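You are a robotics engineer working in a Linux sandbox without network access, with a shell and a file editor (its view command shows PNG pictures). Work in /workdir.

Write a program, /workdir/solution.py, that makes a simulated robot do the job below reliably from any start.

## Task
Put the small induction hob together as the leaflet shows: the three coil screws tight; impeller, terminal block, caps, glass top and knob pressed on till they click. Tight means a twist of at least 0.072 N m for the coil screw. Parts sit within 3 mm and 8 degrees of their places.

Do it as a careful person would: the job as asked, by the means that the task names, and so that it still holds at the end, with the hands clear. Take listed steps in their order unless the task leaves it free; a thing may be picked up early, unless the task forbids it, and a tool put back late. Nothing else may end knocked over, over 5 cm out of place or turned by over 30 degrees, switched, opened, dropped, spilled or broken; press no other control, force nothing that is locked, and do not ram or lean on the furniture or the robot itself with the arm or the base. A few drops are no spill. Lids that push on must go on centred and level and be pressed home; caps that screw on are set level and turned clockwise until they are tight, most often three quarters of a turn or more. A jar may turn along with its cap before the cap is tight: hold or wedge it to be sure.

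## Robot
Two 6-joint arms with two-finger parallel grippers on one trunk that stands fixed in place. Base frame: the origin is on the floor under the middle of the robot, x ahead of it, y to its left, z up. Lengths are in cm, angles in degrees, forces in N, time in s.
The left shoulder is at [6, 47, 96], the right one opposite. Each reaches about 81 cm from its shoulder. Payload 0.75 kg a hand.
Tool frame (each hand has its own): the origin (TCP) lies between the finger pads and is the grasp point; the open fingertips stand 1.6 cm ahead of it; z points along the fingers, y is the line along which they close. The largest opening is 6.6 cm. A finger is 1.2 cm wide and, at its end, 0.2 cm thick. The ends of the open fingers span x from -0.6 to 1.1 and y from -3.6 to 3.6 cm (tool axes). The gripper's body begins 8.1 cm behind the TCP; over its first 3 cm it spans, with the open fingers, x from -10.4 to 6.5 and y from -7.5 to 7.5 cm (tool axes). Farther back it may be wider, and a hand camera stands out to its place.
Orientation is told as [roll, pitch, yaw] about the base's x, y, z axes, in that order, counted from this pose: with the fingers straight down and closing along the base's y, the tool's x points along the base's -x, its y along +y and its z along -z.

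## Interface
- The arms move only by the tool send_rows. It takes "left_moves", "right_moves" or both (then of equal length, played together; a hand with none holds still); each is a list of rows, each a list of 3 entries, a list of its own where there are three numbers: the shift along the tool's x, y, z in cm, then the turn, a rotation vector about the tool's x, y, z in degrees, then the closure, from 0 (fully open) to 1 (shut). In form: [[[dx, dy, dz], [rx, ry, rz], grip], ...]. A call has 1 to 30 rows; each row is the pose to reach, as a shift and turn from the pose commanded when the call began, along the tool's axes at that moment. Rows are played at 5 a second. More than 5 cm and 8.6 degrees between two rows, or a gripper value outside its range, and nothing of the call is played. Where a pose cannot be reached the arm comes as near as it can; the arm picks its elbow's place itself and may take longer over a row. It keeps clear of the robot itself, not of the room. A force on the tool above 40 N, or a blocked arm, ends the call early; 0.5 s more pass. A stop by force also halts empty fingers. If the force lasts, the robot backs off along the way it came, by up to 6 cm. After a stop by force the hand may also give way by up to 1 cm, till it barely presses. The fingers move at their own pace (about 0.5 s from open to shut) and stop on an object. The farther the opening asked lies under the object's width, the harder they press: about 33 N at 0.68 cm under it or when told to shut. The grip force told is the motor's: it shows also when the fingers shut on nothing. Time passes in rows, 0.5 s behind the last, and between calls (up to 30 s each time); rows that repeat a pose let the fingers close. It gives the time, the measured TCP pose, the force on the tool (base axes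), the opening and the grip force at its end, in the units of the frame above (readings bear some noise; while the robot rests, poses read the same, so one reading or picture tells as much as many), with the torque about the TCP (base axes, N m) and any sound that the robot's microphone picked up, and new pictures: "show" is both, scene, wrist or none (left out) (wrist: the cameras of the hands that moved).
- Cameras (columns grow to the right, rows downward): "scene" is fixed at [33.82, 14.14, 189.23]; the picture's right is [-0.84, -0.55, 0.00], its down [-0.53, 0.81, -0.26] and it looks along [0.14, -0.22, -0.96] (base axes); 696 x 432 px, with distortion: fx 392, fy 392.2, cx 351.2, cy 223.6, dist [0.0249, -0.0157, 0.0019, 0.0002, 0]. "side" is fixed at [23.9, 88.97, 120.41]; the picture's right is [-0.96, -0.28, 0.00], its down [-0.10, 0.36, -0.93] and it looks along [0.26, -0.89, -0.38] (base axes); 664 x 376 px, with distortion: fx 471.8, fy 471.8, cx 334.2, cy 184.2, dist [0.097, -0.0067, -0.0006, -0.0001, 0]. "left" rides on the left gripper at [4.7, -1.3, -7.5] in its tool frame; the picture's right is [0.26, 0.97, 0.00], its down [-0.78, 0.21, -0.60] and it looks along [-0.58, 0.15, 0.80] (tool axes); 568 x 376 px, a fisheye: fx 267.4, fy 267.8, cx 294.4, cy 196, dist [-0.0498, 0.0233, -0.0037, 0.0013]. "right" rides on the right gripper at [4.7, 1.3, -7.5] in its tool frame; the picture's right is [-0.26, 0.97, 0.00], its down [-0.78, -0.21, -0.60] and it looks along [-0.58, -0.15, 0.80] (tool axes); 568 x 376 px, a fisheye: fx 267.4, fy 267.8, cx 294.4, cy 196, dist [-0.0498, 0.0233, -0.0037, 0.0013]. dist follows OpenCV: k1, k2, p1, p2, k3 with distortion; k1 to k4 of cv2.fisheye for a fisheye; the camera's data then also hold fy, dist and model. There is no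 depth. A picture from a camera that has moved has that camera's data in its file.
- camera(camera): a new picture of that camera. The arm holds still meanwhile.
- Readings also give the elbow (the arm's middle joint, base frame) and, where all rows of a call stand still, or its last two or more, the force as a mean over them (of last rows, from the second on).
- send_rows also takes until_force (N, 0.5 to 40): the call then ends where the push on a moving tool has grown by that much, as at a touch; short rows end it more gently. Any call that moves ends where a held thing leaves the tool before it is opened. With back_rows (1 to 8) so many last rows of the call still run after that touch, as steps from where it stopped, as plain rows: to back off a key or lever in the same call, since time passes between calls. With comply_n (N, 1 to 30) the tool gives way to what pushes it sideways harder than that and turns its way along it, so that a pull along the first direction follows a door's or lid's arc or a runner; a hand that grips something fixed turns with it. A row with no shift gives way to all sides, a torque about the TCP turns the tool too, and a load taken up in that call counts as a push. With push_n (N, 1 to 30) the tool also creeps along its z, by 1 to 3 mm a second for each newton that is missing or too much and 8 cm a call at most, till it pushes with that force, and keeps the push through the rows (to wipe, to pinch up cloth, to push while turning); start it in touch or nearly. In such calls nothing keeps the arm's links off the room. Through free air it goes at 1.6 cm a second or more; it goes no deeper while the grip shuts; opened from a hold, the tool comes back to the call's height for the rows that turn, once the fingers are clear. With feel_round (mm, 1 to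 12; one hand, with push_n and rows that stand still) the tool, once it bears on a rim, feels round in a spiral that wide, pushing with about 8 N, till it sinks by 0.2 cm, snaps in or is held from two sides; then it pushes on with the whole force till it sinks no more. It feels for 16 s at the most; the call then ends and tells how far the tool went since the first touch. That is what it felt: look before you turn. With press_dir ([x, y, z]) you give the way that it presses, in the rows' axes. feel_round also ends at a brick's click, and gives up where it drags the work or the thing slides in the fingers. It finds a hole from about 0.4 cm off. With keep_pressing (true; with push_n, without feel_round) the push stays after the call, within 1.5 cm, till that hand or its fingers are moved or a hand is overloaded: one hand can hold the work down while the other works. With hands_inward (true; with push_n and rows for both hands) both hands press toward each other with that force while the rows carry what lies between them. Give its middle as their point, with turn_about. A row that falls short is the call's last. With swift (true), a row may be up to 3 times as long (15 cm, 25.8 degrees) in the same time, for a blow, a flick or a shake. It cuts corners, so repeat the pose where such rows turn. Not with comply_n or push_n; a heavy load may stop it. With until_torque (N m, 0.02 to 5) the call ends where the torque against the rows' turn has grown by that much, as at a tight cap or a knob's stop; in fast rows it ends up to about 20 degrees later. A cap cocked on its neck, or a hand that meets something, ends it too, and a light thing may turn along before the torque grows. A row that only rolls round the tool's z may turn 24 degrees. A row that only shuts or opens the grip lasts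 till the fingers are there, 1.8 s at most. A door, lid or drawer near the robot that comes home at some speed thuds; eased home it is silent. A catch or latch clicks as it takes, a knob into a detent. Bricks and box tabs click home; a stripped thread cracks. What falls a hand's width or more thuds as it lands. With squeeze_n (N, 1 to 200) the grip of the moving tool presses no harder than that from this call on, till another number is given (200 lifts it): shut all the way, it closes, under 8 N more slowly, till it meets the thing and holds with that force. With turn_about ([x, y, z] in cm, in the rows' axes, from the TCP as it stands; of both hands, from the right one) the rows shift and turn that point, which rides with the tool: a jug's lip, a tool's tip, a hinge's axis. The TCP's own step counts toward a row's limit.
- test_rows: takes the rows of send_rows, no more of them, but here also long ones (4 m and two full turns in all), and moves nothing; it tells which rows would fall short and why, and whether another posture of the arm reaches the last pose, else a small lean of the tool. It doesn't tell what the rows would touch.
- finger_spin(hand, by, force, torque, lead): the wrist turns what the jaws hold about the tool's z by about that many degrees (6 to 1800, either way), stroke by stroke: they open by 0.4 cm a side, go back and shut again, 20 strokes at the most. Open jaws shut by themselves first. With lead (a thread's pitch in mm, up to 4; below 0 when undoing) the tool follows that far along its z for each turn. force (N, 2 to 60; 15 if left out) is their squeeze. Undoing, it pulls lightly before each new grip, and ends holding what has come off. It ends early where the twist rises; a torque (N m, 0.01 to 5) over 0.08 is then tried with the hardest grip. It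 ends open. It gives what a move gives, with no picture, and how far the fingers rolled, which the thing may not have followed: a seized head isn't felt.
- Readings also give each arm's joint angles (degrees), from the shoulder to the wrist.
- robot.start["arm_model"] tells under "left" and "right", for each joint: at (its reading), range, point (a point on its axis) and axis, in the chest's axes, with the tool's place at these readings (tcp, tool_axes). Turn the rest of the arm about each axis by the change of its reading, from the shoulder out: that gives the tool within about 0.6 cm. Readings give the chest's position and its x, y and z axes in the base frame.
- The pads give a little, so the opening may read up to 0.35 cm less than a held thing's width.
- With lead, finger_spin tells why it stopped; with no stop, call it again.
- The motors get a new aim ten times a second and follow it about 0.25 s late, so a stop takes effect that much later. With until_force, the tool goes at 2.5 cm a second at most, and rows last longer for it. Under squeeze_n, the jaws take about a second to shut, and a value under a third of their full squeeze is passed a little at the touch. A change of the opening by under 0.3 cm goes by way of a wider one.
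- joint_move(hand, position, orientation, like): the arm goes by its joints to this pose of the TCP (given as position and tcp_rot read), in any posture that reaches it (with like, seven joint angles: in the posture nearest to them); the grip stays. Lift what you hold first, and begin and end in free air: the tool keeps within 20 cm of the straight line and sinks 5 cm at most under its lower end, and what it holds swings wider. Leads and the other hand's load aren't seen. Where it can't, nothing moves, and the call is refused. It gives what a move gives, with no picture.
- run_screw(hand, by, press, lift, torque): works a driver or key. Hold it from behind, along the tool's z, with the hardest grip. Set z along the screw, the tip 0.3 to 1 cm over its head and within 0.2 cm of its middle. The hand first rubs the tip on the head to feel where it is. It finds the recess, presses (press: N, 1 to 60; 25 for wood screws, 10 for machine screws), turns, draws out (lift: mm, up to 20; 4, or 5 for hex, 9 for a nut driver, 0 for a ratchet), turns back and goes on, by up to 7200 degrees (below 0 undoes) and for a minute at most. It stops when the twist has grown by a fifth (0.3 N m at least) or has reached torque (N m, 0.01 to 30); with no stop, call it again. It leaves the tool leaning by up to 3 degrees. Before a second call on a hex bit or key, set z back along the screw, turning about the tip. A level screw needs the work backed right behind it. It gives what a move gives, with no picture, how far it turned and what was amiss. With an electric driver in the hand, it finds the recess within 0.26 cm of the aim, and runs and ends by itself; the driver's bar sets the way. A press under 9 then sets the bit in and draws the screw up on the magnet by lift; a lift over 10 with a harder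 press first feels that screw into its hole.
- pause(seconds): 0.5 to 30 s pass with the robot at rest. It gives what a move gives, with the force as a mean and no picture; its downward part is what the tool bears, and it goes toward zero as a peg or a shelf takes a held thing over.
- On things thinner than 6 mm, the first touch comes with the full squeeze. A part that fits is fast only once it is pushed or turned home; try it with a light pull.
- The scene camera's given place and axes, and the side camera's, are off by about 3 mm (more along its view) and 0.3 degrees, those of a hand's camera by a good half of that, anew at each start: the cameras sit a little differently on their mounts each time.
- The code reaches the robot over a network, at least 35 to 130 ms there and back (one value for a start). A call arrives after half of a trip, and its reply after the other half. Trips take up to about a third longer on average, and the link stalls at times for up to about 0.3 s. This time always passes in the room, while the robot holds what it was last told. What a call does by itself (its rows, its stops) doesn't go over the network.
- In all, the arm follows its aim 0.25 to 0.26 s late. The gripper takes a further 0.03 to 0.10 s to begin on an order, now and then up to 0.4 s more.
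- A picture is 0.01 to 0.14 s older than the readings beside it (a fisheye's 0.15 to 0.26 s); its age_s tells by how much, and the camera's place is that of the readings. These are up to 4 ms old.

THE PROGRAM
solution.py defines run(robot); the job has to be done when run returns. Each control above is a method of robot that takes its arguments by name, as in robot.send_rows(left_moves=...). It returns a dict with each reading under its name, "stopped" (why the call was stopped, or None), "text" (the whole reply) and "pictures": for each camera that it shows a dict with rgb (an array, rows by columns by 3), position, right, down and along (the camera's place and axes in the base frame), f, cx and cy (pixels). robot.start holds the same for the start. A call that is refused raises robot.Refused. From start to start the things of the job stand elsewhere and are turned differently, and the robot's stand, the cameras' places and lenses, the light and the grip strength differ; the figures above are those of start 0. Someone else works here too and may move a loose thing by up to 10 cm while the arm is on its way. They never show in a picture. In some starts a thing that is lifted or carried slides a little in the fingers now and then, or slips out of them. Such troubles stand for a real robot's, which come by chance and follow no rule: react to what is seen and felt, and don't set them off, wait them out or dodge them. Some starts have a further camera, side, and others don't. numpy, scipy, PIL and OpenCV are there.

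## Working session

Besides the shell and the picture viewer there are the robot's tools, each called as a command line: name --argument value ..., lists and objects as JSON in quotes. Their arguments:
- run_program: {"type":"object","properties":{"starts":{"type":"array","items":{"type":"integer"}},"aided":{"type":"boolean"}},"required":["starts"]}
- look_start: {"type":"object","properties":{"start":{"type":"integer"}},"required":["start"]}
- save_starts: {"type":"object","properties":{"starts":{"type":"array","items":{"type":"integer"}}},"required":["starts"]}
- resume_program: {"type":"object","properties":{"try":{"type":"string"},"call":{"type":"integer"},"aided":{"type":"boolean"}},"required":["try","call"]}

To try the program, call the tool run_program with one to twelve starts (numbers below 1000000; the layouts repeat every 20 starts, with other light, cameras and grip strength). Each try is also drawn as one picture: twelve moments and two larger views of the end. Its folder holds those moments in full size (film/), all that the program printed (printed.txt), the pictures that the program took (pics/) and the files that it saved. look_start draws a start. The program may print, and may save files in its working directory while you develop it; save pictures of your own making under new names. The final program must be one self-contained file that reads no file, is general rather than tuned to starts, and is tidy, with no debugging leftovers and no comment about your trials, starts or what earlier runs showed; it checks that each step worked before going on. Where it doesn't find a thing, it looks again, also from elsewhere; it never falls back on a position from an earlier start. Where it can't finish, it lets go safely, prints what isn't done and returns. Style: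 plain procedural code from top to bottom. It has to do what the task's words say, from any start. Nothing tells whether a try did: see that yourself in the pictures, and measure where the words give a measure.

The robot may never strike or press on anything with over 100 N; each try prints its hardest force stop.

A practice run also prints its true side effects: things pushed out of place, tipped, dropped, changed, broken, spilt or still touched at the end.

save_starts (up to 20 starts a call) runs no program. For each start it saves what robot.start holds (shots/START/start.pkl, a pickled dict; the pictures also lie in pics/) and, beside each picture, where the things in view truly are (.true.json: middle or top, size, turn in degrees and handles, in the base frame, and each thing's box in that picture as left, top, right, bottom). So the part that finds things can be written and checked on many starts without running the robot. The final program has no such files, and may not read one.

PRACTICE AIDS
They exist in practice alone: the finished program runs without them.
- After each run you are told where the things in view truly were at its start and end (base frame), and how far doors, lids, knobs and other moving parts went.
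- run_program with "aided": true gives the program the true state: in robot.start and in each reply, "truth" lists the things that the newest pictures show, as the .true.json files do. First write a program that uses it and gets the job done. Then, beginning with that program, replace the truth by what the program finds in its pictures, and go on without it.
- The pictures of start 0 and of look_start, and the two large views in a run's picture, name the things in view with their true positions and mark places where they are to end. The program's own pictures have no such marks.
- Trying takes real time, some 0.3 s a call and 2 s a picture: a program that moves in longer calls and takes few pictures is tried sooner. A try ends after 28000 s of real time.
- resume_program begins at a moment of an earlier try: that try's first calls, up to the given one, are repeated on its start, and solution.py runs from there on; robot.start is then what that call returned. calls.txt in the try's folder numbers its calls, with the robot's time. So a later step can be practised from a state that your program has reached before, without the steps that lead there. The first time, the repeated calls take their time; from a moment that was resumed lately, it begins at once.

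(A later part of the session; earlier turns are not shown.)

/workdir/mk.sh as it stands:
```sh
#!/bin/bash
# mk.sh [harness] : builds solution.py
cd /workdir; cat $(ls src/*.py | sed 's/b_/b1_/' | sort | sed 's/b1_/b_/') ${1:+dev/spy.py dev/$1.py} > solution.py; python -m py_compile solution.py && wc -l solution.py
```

```bash
cd /workdir && cat src/a_math.py src/b_solids.py src/b2_kit.py src/c_arm.py
```

```text
import functools
import itertools
from collections import namedtuple
from types import SimpleNamespace

import cv2
import numpy as np
from scipy.optimize import least_squares
from scipy.spatial.distance import cdist
from scipy.spatial.transform import Rotation

# ----------------------------------------------------------------------------
# Poses (4 x 4 matrices; centimetres and degrees throughout)
# ----------------------------------------------------------------------------

inv = np.linalg.inv
norm = np.linalg.norm


def shift(x=0.0, y=0.0, z=0.0):
    pose = np.eye(4)
    pose[:3, 3] = x, y, z
    return pose


def turn(x=0.0, y=0.0, z=0.0):
    """Rotation by a rotation vector."""
    pose = np.eye(4)
    pose[:3, :3] = cv2.Rodrigues(np.radians([x, y, z]))[0]
    return pose


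def nudge(six):
    """Pose from a shift and a rotation vector."""
    pose = turn(*six[3:])
    pose[:3, 3] = six[:3]
    return pose


def six_of(pose):
    """Shift and rotation vector of a pose."""
    return np.r_[pose[:3, 3], Rotation.from_matrix(pose[:3, :3]).as_rotvec(degrees=True)]


def carry(pose, points):
    return np.asarray(points, float) @ pose[:3, :3].T + pose[:3, 3]


def wrap(angle, period=360.0):
    return (angle + period / 2) % period - period / 2


def bearing(vector):
    return np.degrees(np.arctan2(vector[1], vector[0]))


def yaw_of(pose):
    return np.degrees(np.arctan2(pose[1, 0] - pose[0, 1], pose[0, 0] + pose[1, 1]))


def tilt_of(pose):
    return np.degrees(np.arccos(np.clip(pose[2, 2], -1, 1)))


def polar(radius, angle):
    return radius * np.array([np.cos(np.radians(angle)), np.sin(np.radians(angle))])


# ----------------------------------------------------------------------------
# Shapes: upright prisms with rounded corners
# ----------------------------------------------------------------------------

# use: which edges show (t top, b bottom, s sides, r a rounded rim) and whether it hides what is behind it (o)
Solid = namedtuple("Solid", "x y hx hy corner z0 z1 yaw use")


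def block(x, y, hx, hy, z0, z1, use="tbso", corner=0.0, yaw=0.0):
    return Solid(x, y, hx, hy, corner, z0, z1, yaw, use)


def drum(x, y, radius, z0, z1, use="tbso"):
    return Solid(x, y, radius, radius, radius, z0, z1, 0.0, use)


def circle(x, y, radius, z):
    return drum(x, y, radius, z, z, "t")


def moved(shape, x, y, z):
    return [solid._replace(x=solid.x + x, y=solid.y + y, z0=solid.z0 + z, z1=solid.z1 + z) for solid in shape]


def spacing(solid):
    return min(max((solid.hx + solid.hy) / 18, 0.07), 0.6)


@functools.cache
def outline(solid):
    """Points round a solid's plan, in order, and their outward normals."""
    step = spacing(solid)
    points, normals = [], []
    for side in range(4):
        out, along = polar(1, 90 * side), polar(1, 90 * side + 90)
        depth, half = (solid.hy, solid.hx) if side % 2 else (solid.hx, solid.hy)
        flat = half - solid.corner
        count = int(round(2 * flat / step))
        for i in range(count):
            points.append(out * depth + along * flat * ((2 * i + 1) / count - 1))
            normals.append(out)
        count = int(round(solid.corner * np.pi / 2 / step))
        for i in range(count):
            normals.append(polar(1, 90 * (side + (i + 0.5) / count)))
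            points.append(out * (depth - solid.corner) + along * flat + normals[-1] * solid.corner)
    spin = turn(z=solid.yaw)[:2, :2]
    return np.array(points) @ spin.T + (solid.x, solid.y), np.array(normals) @ spin.T


def edges_of(shape, eye):
    """Edges that face the eye, as rows of a point and the stretch of edge round it."""
    rows = []
    for solid in shape:
        if solid.use == "o":
            continue
        points, normals = outline(solid)
        facing = ((eye[:2] - points) * normals).sum(1) > 0
        along = normals[:, ::-1] * (-1, 1) * spacing(solid)
        for letter, z, whole in (("t", solid.z1, eye[2] > solid.z1), ("b", solid.z0, eye[2] < solid.z0)):
            if letter in solid.use:
                rows.append(np.insert(np.c_[points, along], [2, 4], [z, 0], axis=1)[facing | whole])
        if "r" in solid.use:
            out, up = polar(0.12, bearing((((eye[:2] - points) * normals).sum(1), eye[2] - solid.z1)) + np.where(facing, 90, -90))
            rows.append(np.c_[points + out[:, None] * normals, solid.z1 + up, along, 0 * up])
        if "s" in solid.use:
            heights = np.arange(solid.z0 + 0.07, solid.z1 - 0.03, 0.1)
            rows.append(np.reshape([[x, y, z, 0, 0, 0.1] for x, y in flanks(solid, eye) for z in heights], (-1, 6)))
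    return np.vstack(rows)


def flanks(solid, eye):
    """The two places where the line of sight grazes a solid's plan."""
    spin = turn(z=solid.yaw)[:2, :2]
    local = (eye[:2] - (solid.x, solid.y)) @ spin
    inner = np.array([solid.hx, solid.hy]) - solid.corner
    if norm(np.maximum(abs(local) - inner, 0)) < solid.corner + 0.2:
        return []
    centres = inner * np.array([[1, 1], [1, -1], [-1, 1], [-1, -1]])
    middle = bearing(-local)
    angles = wrap(bearing((centres - local).T) - middle)
    spread = np.degrees(np.arcsin(solid.corner / norm(centres - local, axis=1)))
    places = []
    for sign in (1, -1):
        i = np.argmax(sign * angles + spread)
        places.append(centres[i] + polar(solid.corner, middle + angles[i] + sign * (spread[i] + 90)))
    return np.array(places) @ spin.T + (solid.x, solid.y)


def hidden_by(shape, points, eye, grow):
    """Which of the points the shape, grown by a margin, hides from the eye."""
    hidden = np.zeros(len(points), bool)
    for solid in shape:
        if "o" not in solid.use:
            continue
        to_solid = turn(z=-solid.yaw) @ shift(-solid.x, -solid.y, -(solid.z0 + solid.z1) / 2)
        start = carry(to_solid, points)
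        way = carry(to_solid, eye) - start + 1e-9
        half = np.maximum(np.array([solid.hx, solid.hy, (solid.z1 - solid.z0) / 2]) + grow, 0.01)
        if solid.corner < solid.hx:
            half[:2] -= 0.3 * solid.corner
        a, b = (-half - start) / way, (half - start) / way
        enter, leave = np.minimum(a, b).max(1), np.maximum(a, b).min(1)
        if solid.corner == solid.hx == solid.hy:
            length = (way[:, :2] ** 2).sum(1)
            middle = -(start[:, :2] * way[:, :2]).sum(1) / length
            chord = np.sqrt(np.maximum(middle ** 2 - ((start[:, :2] ** 2).sum(1) - half[0] ** 2) / length, 0))
            enter, leave = np.maximum(enter, middle - chord), np.minimum(leave, middle + chord)
        hidden |= np.maximum(enter, 0) < np.minimum(leave, 1)
    return hidden


def distance_to(shape, points):
    """Distance of points from a shape, below zero inside it."""
    nearest = np.full(points.shape[:-1], np.inf)
    for solid in shape:
        if "o" in solid.use:
            local = carry(turn(z=-solid.yaw) @ shift(-solid.x, -solid.y, -(solid.z0 + solid.z1) / 2), points)
            x, y, z = np.moveaxis(abs(local), -1, 0)
            plan = corner_distance(x - solid.hx + solid.corner, y - solid.hy + solid.corner) - solid.corner
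            nearest = np.minimum(nearest, corner_distance(plan, z - (solid.z1 - solid.z0) / 2))
    return nearest


def corner_distance(a, b):
    return np.hypot(np.maximum(a, 0), np.maximum(b, 0)) + np.minimum(np.maximum(a, b), 0)


# ----------------------------------------------------------------------------
# The kit: each shape stands on its own origin, the way it sits in the hob
# ----------------------------------------------------------------------------

COIL_MIDDLE = np.array([2.5, 0.0])
FAN_MIDDLE = (9.2, -7.5)
STRIP_X, SHAFT_Y, STUD_YS = -11.8, -4.8, (5.5, 2.9)
COIL_ANGLES = (0, 120, 240)
COIL_POSTS = [COIL_MIDDLE + polar(8, angle) for angle in COIL_ANGLES]
MODULE_PEGS = [(8.0, -1.9), (2.4, 9.5)]
STRIP_PEGS = [(STRIP_X, 7.7), (STRIP_X, -7.7)]
HANDLE_X = 0.9
WALL = SimpleNamespace(x=14.38, y=11.88, top=4.8, bottom=0.9, floor=1.2)

BOARD = [block(0, 0, 19, 45, -1.2, 0, "to")]
BASE = [
    block(0, 0, WALL.x, WALL.y, WALL.bottom, WALL.top - 0.2, "r", 1.0),
    block(0, 0, WALL.x, WALL.y, WALL.bottom, WALL.floor, "o"),
    *[block(side * WALL.x, 0, 0.12, 12, WALL.bottom, WALL.top - 0.2, "o") for side in (1, -1)],
    *[block(0, side * WALL.y, 14.5, 0.12, WALL.bottom, WALL.top - 0.2, "o") for side in (1, -1)],
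    *[circle(*FAN_MIDDLE, radius, WALL.floor) for radius in (1.5, 1.78, 2.13, 2.41, 2.78, 3.05)],
    *[drum(*post, 0.66, WALL.floor, 3.6) for post in COIL_POSTS],
    *[circle(*post, 0.21, 3.6) for post in COIL_POSTS],
    *[block(*(post + polar(0.98, angle + side)), 0.5, 0.06, 3.4, 4.0, "to", yaw=angle)
      for post, angle in zip(COIL_POSTS, COIL_ANGLES) for side in (90, -90)],
    *[block(2.5, -7.5 + side * 2.9, 0.5, 0.43, WALL.floor, 2.35) for side in (1, -1)],
    *[drum(x, y, 0.2, 1.2, 1.9, "so") for x, y in ((12.2, -4.5), (6.2, -10.5), (12.2, 8.1), (12.2, 5.9))],
    *[drum(x, y, 0.6, WALL.floor, 1.45, "to") for x, y in MODULE_PEGS],
    *[drum(10.4 - x, y, 0.5, WALL.floor, 1.45, "to") for x, y in MODULE_PEGS],
    *[drum(x, y, 0.6, WALL.floor, 3.95) for x, y in STRIP_PEGS],
    *[drum(*peg, 0.23, z, z + 0.7, "s") for pegs, z in ((MODULE_PEGS, 1.5), (STRIP_PEGS, 3.95)) for peg in pegs],
    block(STRIP_X, 0, 0.6, 5.5, WALL.floor, 3.95),
]
GLASS = [
    block(0, 0, 14.4, 12, 0.65, 2.55, "tbo", 1.2),
    *[block(HANDLE_X, side * 12.8, 2.47, 0.75, 1.2, 2.3, "to", 0.3) for side in (1, -1)],
    circle(*COIL_MIDDLE, 7.25, 2.55), circle(*COIL_MIDDLE, 7.0, 2.55), *[circle(STRIP_X, y, 0.9, 2.55) for y in STUD_YS],
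    circle(STRIP_X, SHAFT_Y, 0.48, 2.55), block(STRIP_X, -0.6, 0.95, 1.68, 2.55, 2.55, "t"),
]
DRIVER = [block(0, 1.7, 1.7, 1.7, 0, 1.6, "to", 0.8), block(0, -0.8, 1.35, 0.7, 0, 2.2, "to", 0.2),
          block(0, -3.7, 0.25, 2.2, 0, 0.75, "to"), block(0, 1, 1.0, 2.0, 0, 3.3, "o")]
UPRIGHT_DRIVER = [
    drum(0, 0, 0.26, 0.05, 1.35, "bso"), drum(0, 0, 0.25, 1.35, 4.5, "so"), block(0, 0, 1.35, 1.3, 4.47, 5.5, "tbs", 1.05),
    block(0, 0, 1.68, 1.64, 6.9, 8.67, "ts", 1.25), drum(0, 0, 1.3, 4.47, 6.4, "o"), drum(0, 0, 1.62, 6.6, 9.0, "o"),
]
LYING = shift(0, -5.9, 0.42) @ turn(x=-82)
BELLY = 7.2
TERMINAL = [block(0, 0, 0.8, 1.8, 0, 1.2), block(0, 0, 0.7, 0.48, 1.2, 1.65),
            circle(0, 1.1, 0.24, 1.2), circle(0, -1.1, 0.24, 1.2)]
FAN_FRAME = [
    block(0, 0, 3.5, 3.5, 0, 0.3, "tbo", 0.4), drum(0, 0, 1.1, 0.3, 0.7), drum(0, 0, 3.3, 0.3, 1.65, "ts"),
    circle(0, 0, 3.03, 1.65), drum(0, 0, 0.2, 0.7, 1.6, "o"), circle(3, 3, 0.25, 0.3), circle(-3, -3, 0.25, 0.3),
    *[block(*polar(3.16, angle), 0.14, 0.85, 0.3, 1.65, "o", yaw=angle) for angle in range(0, 360, 30)],
]
BAFFLE = [block(0, 0, 0.17, 3, 0.8, 2.3, "tso"), block(0, 0, 0.17, 3, 0, 0.8, "o")]
IMPELLER = [drum(0, 0, 1.2, 0.85, 1.3, "to"), drum(0, 0, 2.8, 0.1, 0.85, "o")]
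STRIP = [
    block(0, 0, 1.6, 8.5, 0, 0.16, "to"), block(0, -0.6, 0.72, 1.46, 0.16, 1.38), block(0, SHAFT_Y, 0.69, 0.7, 0.16, 0.73),
    drum(0, SHAFT_Y, 0.29, 0.73, 3.8, "so"), *[drum(0, y, 0.38, 0.16, 0.6, "so") for y in STUD_YS],
    circle(0, 7.7, 0.24, 0.16), circle(0, -7.7, 0.24, 0.16),
]
MODULE = [
    block(0, 0, 3.6, 6.5, 0, 0.16, "to"), block(-0.53, -1.2, 2.15, 1.7, 0.16, 1.87),
    block(-1.43, -5, 1.6, 0.7, 0.16, 1.7), block(2.38, 4.4, 0.6, 1.4, 0.16, 1.55), drum(-0.43, 3, 1.28, 0.16, 1.0, "o"),
    circle(2.8, -5.7, 0.24, 0.16), circle(-2.8, 5.7, 0.24, 0.16),
]
CAP = [drum(0, 0, 0.6, 0, 1.08)]
SPRING = [drum(0, 0, 0.55, 0, 1.65)]
COIL = [
    drum(0, 0, 6.7, 0, 0.5, "tbo"), circle(0, 0, 2.3, 0.5), drum(0, 0, 1.5, 0.5, 1.2, "to"), circle(0, 0, 0.85, 1.2),
    *[block(*polar(7.7, angle), 1.2, 0.7, 0, 0.4, "tbo", yaw=angle) for angle in COIL_ANGLES],
    *[circle(*polar(8, angle), 0.24, 0.4) for angle in COIL_ANGLES],
    *[block(*polar(4.5, angle), 2.3, 0.28, 0.5, 0.8, "to", yaw=angle) for angle in range(0, 360, 60)],
]
SCREW = [drum(0, 0, 0.42, 0.85, 1.17), drum(0, 0, 0.2, 0, 0.85, "o")]
HOLDER = [drum(0, 0, 0.79, 0.12, 1.5), circle(0, 0, 0.39, 1.48)]
SENSOR = [drum(0, 0, 0.7, 1.28, 1.4, "to"), drum(0, 0, 0.8, 0.82, 1.28), drum(0, 0, 0.35, 0, 0.82, "o")]
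KNOB = [drum(0, 0, 1.45, 0, 1.5)]

# Weights on the logarithms of red, green and blue that tell a part's colour from the board's.
PALE, RED, WARM, ANY = (-5, 0, 5), (3, -3, 0), (3, 0, -3), None

# tip: where the fingertips go; yaws: the ways that the hand may face (None: the part may be turned at will);
# width and opening: of the jaws; lean: how far the hand may lean.
Grip = namedtuple("Grip", "tip yaws width opening lean", defaults=(35,))
ALL_ROUND = range(0, 360, 15)

# period: the turn after which it looks the same (0: round); feet: heights at which it may stand;
# rest: what it is laid out on.
Kind = namedtuple("Kind", "shape period tint grips feet rest", defaults=((), (0,), ()))


def slats(half_length, offset):
    return [block(0, side * offset, half_length, 0.25, -1, 0, "o") for side in (1, -1)]


# In the order in which they are looked for.
KINDS = {
    "glass top": Kind(GLASS, 360, ANY),
    "base": Kind(BASE, 360, ANY),
    "coil": Kind(COIL, 120, ANY, [Grip((0, 0, 0.62), ALL_ROUND, 3.0, 3.8)], (1, 0), slats(7.4, 4.5)),
    "power module": Kind(MODULE, 360, ANY, [Grip((-0.53, -1.2, 0.7), (90, -90), 4.35, 5.3)], (1, 0), slats(2.9, 3.64)),
    "key strip": Kind(STRIP, 360, ANY, [Grip((0, -0.6, 0.4), (90, -90), 1.4, 2.3)], (1, 0), slats(1.3, 4.76)),
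    "fan frame": Kind(FAN_FRAME, 180, WARM, [Grip((*polar(3.13, angle), 0.55), (angle + 90, angle - 90), 0.35, 1.4)
                                             for angle in range(0, 360, 30)]),
    "screwdriver": Kind(DRIVER, 360, ANY),
    "knob": Kind(KNOB, 0, PALE, [Grip((0, 0, 0.4), ALL_ROUND, 2.9, 3.8)]),
    "impeller": Kind(IMPELLER, 0, PALE, [Grip((0, 0, 0.9), None, 2.4, 3.2)]),
    "terminal block": Kind(TERMINAL, 180, WARM, [Grip((0, 0, 0.35), (0, 180), 3.6, 4.5), Grip((0, 0, 0.35), (90, -90), 1.6, 2.4)]),
    "air baffle": Kind(BAFFLE, 180, PALE, [Grip((0, 0, 1.1), (90, -90), 0.3, 1.4)], rest=[block(0, 0, 0.9, 3.8, 0, 0.8, "o")]),
    "sensor holder": Kind(HOLDER, 0, PALE, [Grip((0, 0, 0.85), None, 1.6, 2.4)]),
    "heat sensor": Kind(SENSOR, 0, PALE, [Grip((0, 0, 0.98), None, 1.55, 2.4)], (0.1,), [block(0, 0, 1.1, 1.1, -0.1, 0.8, "o")]),
    "cap": Kind(CAP, 0, RED, [Grip((0, 0, 0.3), None, 1.15, 1.9)]),
    "spring": Kind(SPRING, 0, PALE, [Grip((0, 0, 0.6), None, 1.1, 1.9)]),
    "screw": Kind(SCREW, 0, PALE, [Grip((0, 0, 0.8), None, 0.8, 1.5, 14)], rest=[block(0, 0, 1, 1.5, 0, 0.5, "o")]),
}
COUNTS = {"cap": 4, "spring": 2, "screw": 3}

# The leaflet's steps inside the base: the part, its seat, and how it is made fast.
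STEPS = [
    ("terminal block", (12.2, 7, WALL.floor), "click"),
    ("fan frame", (*FAN_MIDDLE, WALL.floor), "set"),
    ("air baffle", (2.5, -7.5, WALL.floor), "set"),
    ("impeller", (*FAN_MIDDLE, WALL.floor + 0.8), "click"),
    ("power module", (5.2, 3.8, 1.47), "set"),
    ("key strip", (STRIP_X, 0, 3.95), "set"),
    *[("cap", (*peg, 4.11), "click") for peg in STRIP_PEGS],
    *[("cap", (*peg, 1.63), "click") for peg in MODULE_PEGS],
    *[("spring", (STRIP_X, y, 4.11), "set") for y in STUD_YS],
    ("coil", (*COIL_MIDDLE, 3.6), "set"),
    *[("screw", (*COIL_POSTS[number], 3.5), "set") for number in (1, 0, 2)],
    *[("screwdriver", (*COIL_POSTS[number], 3.1), "drive") for number in (0, 2, 1)],
    ("sensor holder", (*COIL_MIDDLE, 4.0), "set"),
    ("heat sensor", (*COIL_MIDDLE, 4.65), "set"),
]


# ----------------------------------------------------------------------------
# Arms: kinematics, errors of the readings, and moves through the joints' friction
# ----------------------------------------------------------------------------

UPPER_ARM = (5.955, 0.0, 30.0)
FOREARM = 30.0
HAND = 19.97
REACH = 59.6
DOWN = np.diag([-1.0, 1.0, -1.0, 1.0])
FINGERTIP = np.array([0.24, 0.0, 1.58])

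# Lead of the command over the reading, for a joint that turns back and one that turns on,
# and its growth as the arm stretches out.
LEAD = np.array([[-0.2, -1.45, -0.85, -0.2, -0.2, -0.3], [0.2, -0.1, 0.1, 0.2, 0.15, 0.3]])
LEAD_GROWTH = np.array([[0, -0.95, -0.35, 0, 0, 0], [0, -0.2, 0.15, 0, 0, 0]])

# N cm per degree that a joint is held back from its command.
STIFFNESS = np.array([140, 420, 460, 55, 100, 30])

# Waist and elbow answer small commands worst.
STICKY = [0, 2]

arms = {}

# catches: how many have been heard to snap in and not to pop out again.
link = SimpleNamespace(robot=None, time=0.0, catches=0)


class Setback(Exception):
    """A step did not come off."""


def forward(arm, q):
    elbow = shift(*arm.shoulder) @ turn(z=q[0]) @ turn(y=q[1]) @ shift(*UPPER_ARM) @ turn(y=q[2])
    return elbow @ shift(z=FOREARM) @ turn(z=q[3]) @ turn(y=q[4]) @ turn(z=q[5]) @ shift(z=HAND)


def wrist_of(arm, pose):
    """The wrist's place at true poses of the tool, counted from the shoulder."""
    return pose[..., :3, 3] - HAND * pose[..., :3, 2] - arm.shoulder - arm.errors[6:9]


def joints_for(arm, pose):
    wrist, upper = pose[:3, 3] - HAND * pose[:3, 2] - arm.shoulder, norm(UPPER_ARM)
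    crank = bearing(UPPER_ARM[::-2])
    cosine = (wrist @ wrist - upper ** 2 - FOREARM ** 2) / (2 * upper * FOREARM)
    bend = np.degrees(np.arccos(np.clip(cosine, -1, 1)))
    waist = bearing(wrist)
    pitch = bearing((wrist[2], norm(wrist[:2]))) - bearing(polar(FOREARM, bend) + (upper, 0))
    hand = (turn(z=waist) @ turn(y=pitch + bend)).T @ pose
    return np.array([waist, pitch - crank, bend + crank, bearing(hand[:, 2]), tilt_of(hand),
                     bearing((-hand[2, 0], hand[2, 1]))])


def true_pose(arm, q):
    """Where the tool truly is at these joint readings."""
    return shift(*arm.errors[6:9]) @ forward(arm, q + arm.errors[:6])


def reading_for(arm, pose):
    """The joint readings at which the tool truly has this pose."""
    return joints_for(arm, shift(*-arm.errors[6:9]) @ pose) - arm.errors[:6]


def within_reach(arm, pose):
    """The pose, drawn toward the shoulder as far as it has to be."""
    wrist = wrist_of(arm, pose)
    excess = norm(wrist[:2]) - np.sqrt(REACH ** 2 - wrist[2] ** 2)
    return shift(*polar(-max(excess, 0), bearing(wrist))) @ pose


def tip_of(pose):
    return pose[..., :3, :3] @ FINGERTIP + pose[..., :3, 3]


def pose_read(reply, hand):
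    pose = shift(*reply[hand + "_position"])
    pose[:3, :3] = Rotation.from_euler("xyz", reply[hand + "_tcp_rot"], degrees=True).as_matrix()
    return pose @ DOWN


def take_readings(reply):
    link.time = reply["time"]
    link.catches += reply["text"].count("snap") - reply["text"].count(" pop")
    for hand, arm in arms.items():
        arm.q = joints_for(arm, pose_read(reply, hand))
        arm.pose = true_pose(arm, arm.q)
        arm.gap = reply[hand + "_finger_gap"]
        arm.grip_force = reply[hand + "_gripper_force"]
        arm.force = np.array(reply.get(hand + "_mean force", reply[hand + "_ft_force"]))


def connect(robot):
    link.robot = robot
    for hand in ("left", "right"):
        shoulder = np.round(robot.start["chest position"], 1) + robot.start["arm_model"][hand]["point"][1]
        arms[hand] = SimpleNamespace(name=hand, shoulder=shoulder, errors=np.zeros(15), grip=0.0, load=np.zeros(3),
                                     command=None, held=None, lead_fix=np.zeros((2, 6)),
                                     mount=inv(pose_read(robot.start, hand)) @ given_pose(robot.start["pictures"][hand]))
    take_readings(robot.start)


def lead_to(arm, q):
    """The joint command that brings the arm to these readings against its friction and its load."""
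    arm.edge = np.clip(arm.edge + (q - arm.aim) / 0.06, 0, 1)
    arm.aim = q
    stretch = (norm(wrist_of(arm, forward(arm, q))[:2]) - 35) / 20
    back, on = LEAD + stretch * LEAD_GROWTH + arm.lead_fix
    command = q + back + (on - back) * arm.edge
    if arm.load.any():
        levers = np.degrees([tip_of(forward(arm, q + step)) - tip_of(forward(arm, q)) for step in np.eye(6)])
        command += levers @ arm.load / STIFFNESS
    return command


def regain(arm):
    """Make the commanded pose known again, as it is not at first and after a stop."""
    if arm.command is None:
        arm.aim, arm.edge = arm.q, np.full(6, 0.5)
        command = forward(arm, lead_to(arm, arm.q))
        angles = Rotation.from_matrix((command @ DOWN)[:3, :3]).as_euler("xyz", degrees=True)
        take_readings(link.robot.joint_move(hand=arm.name, position=command[:3, 3].tolist(), orientation=angles.tolist()))
        arm.command = command


def aimed(arm):
    """The true pose that the arm was last sent to."""
    regain(arm)
    return true_pose(arm, arm.aim)


def row_of(arm, step):
    return [step[:3].round(3).tolist(), step[3:].round(3).tolist(), arm.grip]


def follow(paths, **options):
    """Play lists of true poses, about one row each, with one hand or both; gives the last reply."""
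    moving = [arms[hand] for hand in paths]
    for arm in moving:
        regain(arm)
    rows = [[arm.command for arm in moving]]
    for poses in zip(*paths.values()):
        last = rows[-1]
        steps = np.array([six_of(inv(start) @ forward(arm, lead_to(arm, reading_for(arm, pose))))
                          for arm, start, pose in zip(moving, last, poses)])
        count = int((norm(steps.reshape(-1, 2, 3), axis=2) / (4.7, 8.3)).max()) + 1
        rows += [[start @ nudge(step * (i + 1) / count) for start, step in zip(last, steps)] for i in range(count)]
    for chunk in np.array_split(rows[1:], np.ceil((len(rows) - 1) / 24)):
        moves = {}
        for arm, poses in zip(moving, chunk.swapaxes(0, 1)):
            steps = [six_of(inv(arm.command) @ pose).round(2) for pose in poses]
            moves[arm.name + "_moves"] = [row_of(arm, step) for step in steps]
            arm.command = arm.command @ nudge(steps[-1])
        reply = link.robot.send_rows(**moves, **options)
        take_readings(reply)
        if reply["stopped"] or "out of reach" in reply["text"]:
            for arm in moving:
                arm.command, arm.load = None, np.zeros(3)
            raise Setback(reply["stopped"] or "out of reach")
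    return reply


def easing(length):
    """Shares of a way that is so many full rows long, with ever shorter rows at its end."""
    left, step = [0.0], 0.08
    while left[-1] + 1.2 * step < length:
        left.append(left[-1] + step)
        step = min(2.3 * step, 1)
    return 1 - np.array(left[::-1]) / max(length, 1e-6)


def way_between(arm, start, goal, step):
    """Poses along which the wrist goes straight in plan, the tool climbs evenly and its roll stays clear of the stops."""
    ends = []
    for end in (start, goal):
        heading = bearing(wrist_of(arm, end))
        lean = polar(tilt_of(end @ DOWN), bearing(end[:, 2]) - 90)
        yaw = yaw_of(turn(*-lean) @ end @ DOWN)
        ends.append(np.r_[carry(end, (0, 0, -HAND))[:2], end[2, 3], lean, heading + wrap(yaw - heading)])
    change = ends[1] - ends[0]
    poses = []
    for share in easing(max(norm((goal - start)[:3, 3]) / step, norm(change[3:]) / 7.5)):
        x, y, z, *lean, yaw = ends[0] + share * change
        pose = shift(x, y) @ turn(*lean) @ turn(z=yaw) @ DOWN @ shift(z=HAND)
        poses.append(within_reach(arm, shift(z=z - pose[2, 3]) @ pose))
    return poses


def go(arm, pose, step=3.0):
    follow({arm.name: way_between(arm, aimed(arm), pose, step)})


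def go_through(stops, step=3.0):
    """Take one hand or both, in step, through equally many poses."""
    paths = {hand: [aimed(arms[hand])] for hand in stops}
    for goals in zip(*stops.values()):
        ways = [way_between(arms[hand], paths[hand][-1], goal, step) for hand, goal in zip(stops, goals)]
        count = max(map(len, ways))
        for hand, way in zip(stops, ways):
            paths[hand] += way + way[-1:] * (count - len(way))
    follow({hand: path[1:] for hand, path in paths.items()})


def stay(arm, rows=1, **options):
    return follow({arm.name: [aimed(arm)] * rows}, **options)


def roll(arm, by, step=22.5, about=(0, 0, 0), sway=0.0, **options):
    """Roll the hand clockwise about the line from its wrist to a point in its frame, toward which it sways by
    a distance meanwhile; gives whether the torque stopped it."""
    regain(arm)
    axis = np.add(about, (0, 0, HAND))
    steps = [shift(z=-HAND) @ turn(*share * by * axis / norm(axis)) @ turn(y=np.degrees(share * sway / axis[2])) @ shift(z=HAND)
             for share in np.linspace(0, 1, int(abs(by) / step) + 2)[1:]]
    reply = link.robot.send_rows(**{arm.name + "_moves": [row_of(arm, six_of(step)) for step in steps]}, **options)
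    take_readings(reply)
    arm.aim, arm.command = arm.q, None if reply["stopped"] else arm.command @ steps[-1]
    if reply["stopped"] and "torque grew" not in reply["stopped"]:
        raise Setback(reply["stopped"])
    return bool(reply["stopped"])


def working_point(arm, pose):
    """The foot of what the hand holds, or else its fingertips, at this pose of the tool."""
    return tip_of(pose) if arm.held is None else (pose @ arm.held)[:3, 3]


def miss(arm, pose):
    """How far the working point is from where this pose has it."""
    return working_point(arm, arm.pose) - working_point(arm, pose)


def learn_lead(arm):
    """After a move through free air: correct the lead by what the joints that were to turn fell short."""
    short = np.clip(arm.aim - arm.q, -0.8, 0.8) * (abs(arm.edge - 0.5) > 0.05)
    arm.lead_fix = np.clip(0.97 * arm.lead_fix + short * (0.15 + 0.27 * np.array([1 - arm.edge, arm.edge])), -1.5, 1.5)
    arm.aim = arm.q


def creep(arm, pose):
    """Make a short move in which the hand tilts a little about its working point, so that the sticky joints can rest."""
    pivot = shift(*working_point(arm, pose))

    def tilted(angles):
        return pivot @ turn(*angles) @ inv(pivot) @ pose

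    angles = least_squares(lambda angles: (reading_for(arm, tilted(angles)) - arm.aim)[STICKY], (0, 0)).x
    arm.edge[STICKY] = 0.5
    follow({arm.name: [tilted(angles.clip(-2, 2))]})


def home_in(arm, pose, heights):
    """Come down through free air to these heights over a pose, correcting on the way."""
    for height in heights:
        learn_lead(arm)
        creep(arm, shift(z=height) @ pose)
    for tolerance in (0.08, 0.1, 0.12):
        if arm.force[2] < 6 and norm(miss(arm, shift(z=heights[-1]) @ pose) * (1, 1, 0.2 if heights[-1] else 0.6)) > tolerance:
            learn_lead(arm)
            creep(arm, shift(z=heights[-1]) @ pose)


def lower(arm, pose):
    """Go down through a pose in short steps till something bears the hand; gives how far above the pose that is."""
    height, push, free = miss(arm, pose)[2], 0.0, max(arm.force[2], 2)
    while push < 4 and height > -1.4:
        arm.aim, arm.load = arm.q, np.array([0, 0, -push])
        creep(arm, shift(z=height - 0.25) @ pose)
        before, height = height, miss(arm, pose)[2]
        push = max(push + 8 * (0.2 - before + height), -0.5)
        if arm.force[2] > free + 3.5 and before - height < 0.15:
            break
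    arm.aim, arm.load = arm.q, np.zeros(3)
    note("lowered", push, miss(arm, pose), arm.force)
    return height


def relax(hands):
    """Leave the joints to their friction where they are, so that the hands neither push nor rise."""
    for arm in hands:
        arm.aim, arm.edge, arm.load = arm.q, np.full(6, 0.5), np.array([0, 0, -1.8])
    follow({arm.name: [aimed(arm)] for arm in hands})


def closure(gap):
    return float(np.clip(1 - gap / 6.58, 0, 1))


def set_gap(hands, gap, force=200):
    for arm in hands:
        arm.grip = closure(gap)
    follow({arm.name: [aimed(arm)] * 2 for arm in hands}, squeeze_n=force)


def hand_at(tip, yaw, lean=0.0):
    """Tool pose with the fingertips at a point, its camera facing along yaw, leaning that way."""
    return shift(*tip) @ turn(z=yaw) @ turn(y=-lean) @ DOWN @ shift(*-FINGERTIP)
```

```bash
cd /workdir && cat src/h_fit.py src/i_screws.py
```

```text
# ----------------------------------------------------------------------------
# Picking parts up and setting them in
# ----------------------------------------------------------------------------

# Where a seat may truly lie, beside the place that the pictures give.
SPOTS = 0.05 * np.array(list(itertools.product(range(-7, 8), repeat=2)))


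def refit_part(part, views, spread):
    before = part.pose
    support = refit(part, views, np.multiply(spread, (1, 1, 1, 1, 1, bool(KINDS[part.name].period) + 1e-4)), bench.things)
    note("refit", part.name, round(support, 2), six_of(inv(before) @ part.pose))
    return support


def stood_up(pose, point):
    """A pose, turned upright about one of its points."""
    return shift(*carry(pose, point)) @ turn(z=yaw_of(pose)) @ inv(shift(*point))


def pick_up(part, arm, grip, hold):
    """Look closely where a part is, grip it and lift it; one that leans is first drawn upright in a loose grip."""
    arm.grip = closure(grip.opening)
    travel({arm.name: shift(z=3.5) @ stood_up(part.pose, grip.tip) @ hold})
    if refit_part(part, [look(arm)], FLAT) < 0.4:
        raise Setback(f"the {part.name} is not where it was")
    goal = stood_up(part.pose, grip.tip) @ hold
    learn_lead(arm)
    go(arm, shift(z=2) @ goal, 1.5)
    home_in(arm, goal, (1.5, 0.9, 0.4, 0))
    note("at grasp", miss(arm, goal), arm.force)
    if miss(arm, goal)[2] > 0.3:
        raise Setback(f"the fingers landed on the {part.name}")
    set_gap([arm], 0, 6)
    note("soft", arm.gap, arm.grip_force)
    if tilt_of(part.pose) > 10:
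        goal = stood_up(part.pose, (0, 0, 0)) @ hold
        home_in(arm, goal, (0,))
    set_gap([arm], 0)
    note("closed", miss(arm, goal), arm.gap)
    if abs(arm.gap - grip.width) > 0.25:
        raise Setback(f"the fingers missed the {part.name}")
    arm.held = shift(*-(miss(arm, goal) @ goal[:3, :3]) * (1, 0, 1)) @ inv(hold)
    go(arm, shift(z=3) @ goal, 0.7)


def see_in_hand(arm, part):
    """Correct a held part's pose, as it can shift and swing between the pads; gives the view with the part masked."""
    view, pivot = look(arm), shift(*FINGERTIP - (0, 0, 0.4))

    def arrange(numbers):
        part.pose = view.tool.pose @ pivot @ nudge(numbers) @ inv(pivot) @ arm.held

    def fit(spread):
        arrange(np.zeros(6))
        numbers = adjust([sighting(view, part, bench.things)], arrange, spread)
        return support_of([sighting(view, part, bench.things)]), numbers

    loose = KINDS[part.name].period > 0
    near = fit((0.15, 0.03, 0.08, 0.3 + loose, 1 + 3 * loose, 0.01 + 2 * loose))
    far = fit((0.5, 0.03, 0.4, 0.3 + loose, 6, 0.01 + 2 * loose))
    support, numbers = far if far[0] > near[0] + 0.12 else near
    note("in hand", round(support, 2), numbers, "far", round(far[0] - near[0], 2), far[1])
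    arrange(numbers)
    arm.held = inv(view.tool.pose) @ part.pose
    if support < 0.33:
        raise Setback(f"the {part.name} is not seen in the hand")
    return blank_out([view], [part])[0]


def press(arm, catches):
    """Press down harder and harder till more than so many catches hold."""
    for force in (8, 13, 18, 23):
        if link.catches <= catches:
            arm.load = np.array([0, 0, -force])
            follow({arm.name: [shift(z=min(miss(arm, aimed(arm))[2], 0) - 0.04) @ aimed(arm)] * 2})
            note("press", force, tip_of(arm.pose), arm.force, link.catches - catches)
    arm.load = np.zeros(3)


def press_on(point):
    """Press with shut fingers on a point of the hob, if a hand gets there."""
    base, catches = bench.base, link.catches
    yaws, leans = np.transpose(list(itertools.product(ALL_ROUND, LEANS)))
    holds = np.array([grasp(point, yaw, lean) for yaw, lean in zip(yaws, leans)])
    clear = clearance(shift(z=0.2) @ base.pose @ holds, 0, bench.things) > 0
    costs = {hand: np.where(clear, strain(arm, base.pose @ holds) + (leans / 18) ** 2, np.inf) for hand, arm in arms.items()}
    hand = min(costs, key=lambda hand: costs[hand].min())
    if costs[hand].min() < np.inf:
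        arm, hold = arms[hand], holds[costs[hand].argmin()]
        arm.grip = 1.0
        travel({hand: shift(z=3) @ base.pose @ hold})
        confirm(base, [look(arm)])
        home_in(arm, base.pose @ hold, (2.2, 1.4, 0.8))
        lower(arm, base.pose @ hold)
        press(arm, catches)
        let_go([arm], 0)


def mend_catches():
    """Press the caps home again if a catch has been heard to pop."""
    for name, place, _ in STEPS:
        if name == "cap" and link.catches < bench.catches:
            press_on(np.add(place, (0, 0, 1.2)))
    if link.catches < bench.catches:
        raise Setback("a catch has come undone")


def jiggle(arm):
    """Shake the wrist a little while the hand bears down, so that its part drops the last bit."""
    wrist, arm.load = arm.pose @ shift(z=-HAND), np.array([0, 0, -4])
    sways = [(*polar(0.3, angle), 1.5 * np.sin(np.radians(angle * 2 / 3))) for angle in range(0, 1080, 70)]
    follow({arm.name: [wrist @ turn(*sway) @ shift(z=HAND) for sway in [*sways, (0, 0, 0)]]})
    arm.load = np.zeros(3)


def hover_over(arm, part, seat):
    """Bring a held part close over its seat, looking at both on the way; gives the tool's pose that seats it."""
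    base = bench.base
    views = [see_in_hand(arm, part)]
    confirm(base, views, 0.15)
    learn_lead(arm)
    go(arm, shift(z=2.1) @ base.pose @ seat @ inv(arm.held), 1.5)
    confirm(base, [*views, see_in_hand(arm, part)], 0.15)
    mark()
    goal = base.pose @ seat @ inv(arm.held)
    note("room", clearance(goal[None], arm.gap, [base]), strain(arm, goal))
    if clearance(goal[None], arm.gap, [base])[0] < -0.2 or tip_of(inv(arm.held))[2] < -0.1:
        raise Setback(f"the {part.name} has slid in the fingers")
    return goal


def likeliest(tried):
    """Where a seat most likely lies, given the spots at which the part has not gone in."""
    odds = np.exp(-0.5 * (norm(SPOTS, axis=1) / 0.12) ** 2)
    for spot in tried:
        odds *= 1 - 0.7 * np.exp(-0.5 * (norm(SPOTS - spot, axis=1) / 0.09) ** 2)
    return SPOTS[odds.argmax()]


def set_in(arm, part, seat, how):
    """Lower a held part till it sits, trying next to each spot where it does not, and press it home if it is one that clicks."""
    catches, tried = link.catches, []
    travel({arm.name: shift(z=4) @ bench.base.pose @ seat @ inv(arm.held)})
    for _ in range(4):
        goal, heights = hover_over(arm, part, seat), (1.8, 1.4)
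        for _ in range(3):
            aim = shift(*likeliest(tried)) @ goal
            home_in(arm, aim, heights)
            height = lower(arm, aim)
            if height < 0.42:
                if how == "set":
                    jiggle(arm)
                else:
                    press(arm, catches)
                note("seated", miss(arm, goal))
                if how == "set" or link.catches > catches:
                    return
            tried.append(miss(arm, goal)[:2])
            heights = (height + 0.7, height + 0.35)
        go(arm, shift(z=3.5) @ goal, 1)
    raise Setback(f"the {part.name} does not go in")


def sits_right(arm, part, seat, tolerance):
    """Look whether a part that has been let go sits in its place, and how it lies if it does not."""
    view = look(arm)
    part.pose = bench.base.pose @ seat
    confirm(bench.base, [view], 0.15)
    place = part.pose = bench.base.pose @ seat
    fits = [(refit_part(part, [view], (0.1, 0.1, 0.15, 2, 2, 2)) + 0.1, part.pose)]
    if fits[0][0] < 0.65:
        for tilt in [(0, 0), *[polar(lean, angle) for lean in (15, 32) for angle in range(0, 360, 30)]]:
            part.pose = place @ shift(z=0.4) @ turn(*tilt)
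            fits.append((refit(part, [view], (0.04, 0.04, 0.15, 6, 6, 1), bench.things), part.pose))
    support, part.pose = max(fits, key=lambda fit: fit[0])
    mark()
    error = six_of(inv(place) @ part.pose)
    note("sits", support, error)
    if support < 0.5:
        raise Setback(f"the {part.name} is not seen in its place")
    return norm(error[:3]) < tolerance and norm(error[3:]) < 8


def set_down(arm, place):
    """Stand what the hand holds at a place."""
    goal = place @ inv(arm.held)
    travel({arm.name: shift(z=2) @ goal})
    home_in(arm, goal, (1.6, 1.2))
    lower(arm, goal)


def fit_part(name, place, how):
    part, seat = next_of(name, bench.things), shift(*place)
    ways = ways_to_fit(part, seat, bench.base.shape, bench.things + bench.rests)
    costs = [way.cost + strain(way.arm, bench.base.pose @ seat @ way.put) for way in ways]
    if min(costs, default=np.inf) == np.inf:
        raise Setback(f"there is no way to get the {name} to its seat")
    way = ways[np.argmin(costs)]
    arm = way.arm
    note("----", name, arm.name, round(tilt_of(way.take @ DOWN)), min(costs))
    source, hold, catches = part.pose @ way.take @ inv(way.put), way.take, link.catches
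    for tolerance in (0.2, 0.25, 0.3, 0.3):
        pick_up(part, arm, way.grip, hold)
        arm.held = arm.held @ hold @ inv(way.put)
        try:
            set_in(arm, part, seat, how)
        except Setback:
            if arm.gap > way.grip.width / 2:
                set_down(arm, source)
            part.pose = source
            raise
        let_go([arm], way.grip.opening)
        part.pose, hold = bench.base.pose @ seat, way.put
        if link.catches > catches if how == "click" else sits_right(arm, part, seat, tolerance):
            build_in(part, place, how)
            return
        note("DOUBT")
    raise Setback(f"the {name} does not sit right")


def build_in(part, place, how):
    """From now on the part counts as a piece of the base."""
    bench.things = [thing for thing in bench.things if thing is not part]
    bench.base.shape = bench.base.shape + moved(part.shape, *place)
    bench.catches += how == "click"


# ----------------------------------------------------------------------------
# The screwdriver
# ----------------------------------------------------------------------------

# The driver in the tool's frame as it is picked up: aslant, with the handle's widest place between the pads.
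PICKED = shift(z=0.6) @ turn(y=138) @ turn(z=90) @ shift(z=-BELLY)

# N m: where a screw begins to bite, and where it is surely tight.
SNUG, TIGHT = 0.06, 0.14

# How far the wrist rolls to either side.
STROKE = 150


def swung(held, angle):
    """The held driver, swung between the pads about its widest place."""
    pivot = shift(*carry(held, (0, 0, BELLY)))
    return pivot @ turn(y=angle) @ inv(pivot) @ held


def see_driver(arm):
    """Correct the driver's pose in the hand; gives the view with the driver masked."""
    view = look(arm)
    drivers = [thing_at(moved(UPRIGHT_DRIVER, 0, 0, -BELLY), view.tool.pose @ swung(arm.held, angle) @ shift(z=BELLY))
               for angle in range(-16, 17, 4)]
    supports = [refit(driver, [view], (0.05, 0.25, 0.3, 2, 1, 1)) for driver in drivers]
    driver = drivers[np.argmax(supports)]
    arm.held = inv(view.tool.pose) @ driver.pose @ shift(z=-BELLY)
    note("driver", round(max(supports), 2), arm.held[:3, 3], carry(arm.held, (0, 0, BELLY)), arm.gap)
    mark()
    if max(supports) < 0.4:
        raise Setback("the screwdriver is not seen in the hand")
    return blank_out([view], [driver])[0]


def see_lying(arm):
    """Correct the driver's place on the board by a close picture."""
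    travel({arm.name: bench.driver.pose @ hand_at((0, 0, 6), -90, -15)})
    lying = thing_at(UPRIGHT_DRIVER, bench.driver.pose @ LYING)
    support = refit(lying, [look(arm)], (0.5, 0.08, 0.5, 0.7, 4, 0.5))
    note("lying", support, six_of(inv(bench.driver.pose) @ lying.pose @ inv(LYING)))
    if support < 0.45:
        raise Setback("the screwdriver is not where it was")
    bench.driver.pose = shift(z=bench.driver.pose[2, 3] - level()) @ on_board(lying.pose @ inv(LYING))


def beside_board(pose):
    """The place on the table beyond the board's nearer end."""
    local = inv(bench.board.pose) @ pose
    local[1:3, 3] = np.sign(local[1, 3]) * (BOARD[0].hy + 9), BOARD[0].z0
    return bench.board.pose @ local


def take_driver(arm):
    """Pick the lying driver up by its handle, aslant."""
    arm.grip = closure(4.8)
    see_lying(arm)
    goal = bench.driver.pose @ LYING @ inv(PICKED)
    go_through({arm.name: [shift(z=z) @ goal for z in (4.5, 3)]})
    home_in(arm, goal, (2.4, 1.6, 0.7, 0))
    set_gap([arm], 0)
    if abs(arm.gap - 3.35) > 0.3:
        raise Setback("the fingers missed the screwdriver")
    arm.held = PICKED
    go(arm, shift(z=7) @ goal, 1.5)


def straightening(held, count):
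    """Holds through which the driver swings till its tip is on the wrist's axis."""
    belly = carry(held, (0, 0, BELLY))
    angle = -np.degrees(np.arcsin(belly[0] / BELLY)) - bearing((held[:3, 3] - belly)[::-2])
    return [swung(held, part) for part in np.linspace(0, angle, count)]


def straighten_driver(arm):
    """Stand the held driver on its tip and, with a loose grip, swing the hand upright over it."""
    spot = bench.driver.pose @ shift(y=-1)
    for _ in range(4):
        go(arm, shift(z=1.5) @ spot @ inv(arm.held))
        lower(arm, spot @ inv(arm.held))
        standing = shift(*working_point(arm, arm.pose)) @ turn(z=yaw_of(spot))
        holds = straightening(arm.held, 16)
        set_gap([arm], 0, 12)
        arm.load, arm.held = np.array([0, 0, -6]), holds[-1]
        follow({arm.name: [standing @ inv(hold) for hold in holds]})
        for _ in range(2):
            note("swing", miss(arm, standing @ inv(arm.held)), arm.force)
            follow({arm.name: [shift(*-miss(arm, standing @ inv(arm.held))[:2]) @ aimed(arm)]})
        note("swing", miss(arm, standing @ inv(arm.held)), arm.force)
        relax([arm])
        set_gap([arm], 0)
        arm.load = np.zeros(3)
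        go(arm, shift(z=1.5) @ aimed(arm), 0.6)
        see_driver(arm)
        if abs(arm.held[0, 3]) < 0.4:
            return
    raise Setback("the screwdriver does not come straight")


def move_driver(arm, place):
    """Carry the lying driver to another place."""
    take_driver(arm)
    goal = place @ LYING @ inv(arm.held)
    go_through({arm.name: [shift(z=z) @ goal for z in (5, 1.5)]})
    lower(arm, goal)
    bench.driver.pose = place
    let_go([arm], 4.8)
    see_lying(arm)


def lay_driver_down(arm, place):
    """Set the upright driver's tip down at a place, and lower the handle so that it swings flat."""
    bench.driver.pose = place
    last = bench.driver.pose @ LYING @ inv(PICKED) @ shift(*carry(PICKED - arm.held, (0, 0, BELLY)))
    arc = [bench.driver.pose @ shift(0, *polar(BELLY, rise) - polar(BELLY, 10)) @ inv(bench.driver.pose) @ last for rise in np.linspace(50, 12, 14)]
    travel({arm.name: shift(z=2) @ arc[0]})
    go(arm, arc[0], 0.5)
    follow({arm.name: arc})
    let_go([arm], 4.8)
    see_lying(arm)


def drive_screw(arm, place):
    """Run a screw down with quick strokes of the wrist till it bites, then with slow ones till it is tight."""
    head = np.add(place, (0, 0, 1.6))

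    def pose_at(height):
        point = carry(bench.base.pose, head)
        axis = turn(z=bearing(point - arm.shoulder)) @ turn(y=-driving_lean(arm, point))
        return shift(z=height) @ shift(*point) @ axis @ turn(z=STROKE) @ DOWN @ shift(*-arm.held[:3, 3])

    travel({arm.name: pose_at(2.5)})
    snug = tight = False
    for _ in range(18):
        go(arm, pose_at(1.2), 1)
        confirm(bench.base, [see_driver(arm)], 0.15)
        mark()
        if tight:
            return
        tip = arm.held[:3, 3]
        if norm(tip[:2]) > 1.1 or tip[2] < BELLY - 0.9:
            raise Setback("the screwdriver has shifted in the hand")
        home_in(arm, pose_at(0), (0.8, 0.5))
        touch = head[2] + lower(arm, pose_at(0))
        note("touch", round(touch, 2), miss(arm, pose_at(0)), arm.force)
        head[2] = np.clip(touch, head[2] - 0.25, head[2] + 0.1)
        if snug:
            stopped = roll(arm, 130, 4.5, tip, until_torque=TIGHT)
        else:
            stopped = roll(arm, 2 * STROKE, 15.5, tip, np.clip(tip[0], -0.5, 0.5), until_torque=SNUG, swift=True)
        depth = working_point(arm, arm.pose)[2] - carry(bench.base.pose, place)[2]
        note("rolled", snug, stopped, arm.q[5], np.r_[miss(arm, pose_at(0))[:2], depth + 3.1], arm.force)
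        tight = snug and stopped and 0.45 < depth < 1.3
        snug = stopped
        go(arm, shift(z=2.2) @ arm.pose, 0.8)
        roll(arm, -STROKE - arm.q[5])
    raise Setback("a screw does not get tight")


def tighten(place):
    """Take the driver, tighten one screw, and lay the driver down again."""
    arm = nearest_arm(bench.driver)
    take_driver(arm)
    try:
        straighten_driver(arm)
        drive_screw(arm, place)
    finally:
        if arm.gap > 2:
            lay_driver_down(arm, bench.driver_home)
```

```bash
cd /workdir && cp -r src /tmp/src_057 && ./mk.sh x9 && df -h /workdir | tail -1 && free -m
```

```text
2238 solution.py
/dev/vda        252G  4.6G   77G   6% /
               total        used        free      shared  buff/cache   available
Mem:            3984         351        3507          13         358        3633
Swap:              0           0           0
```

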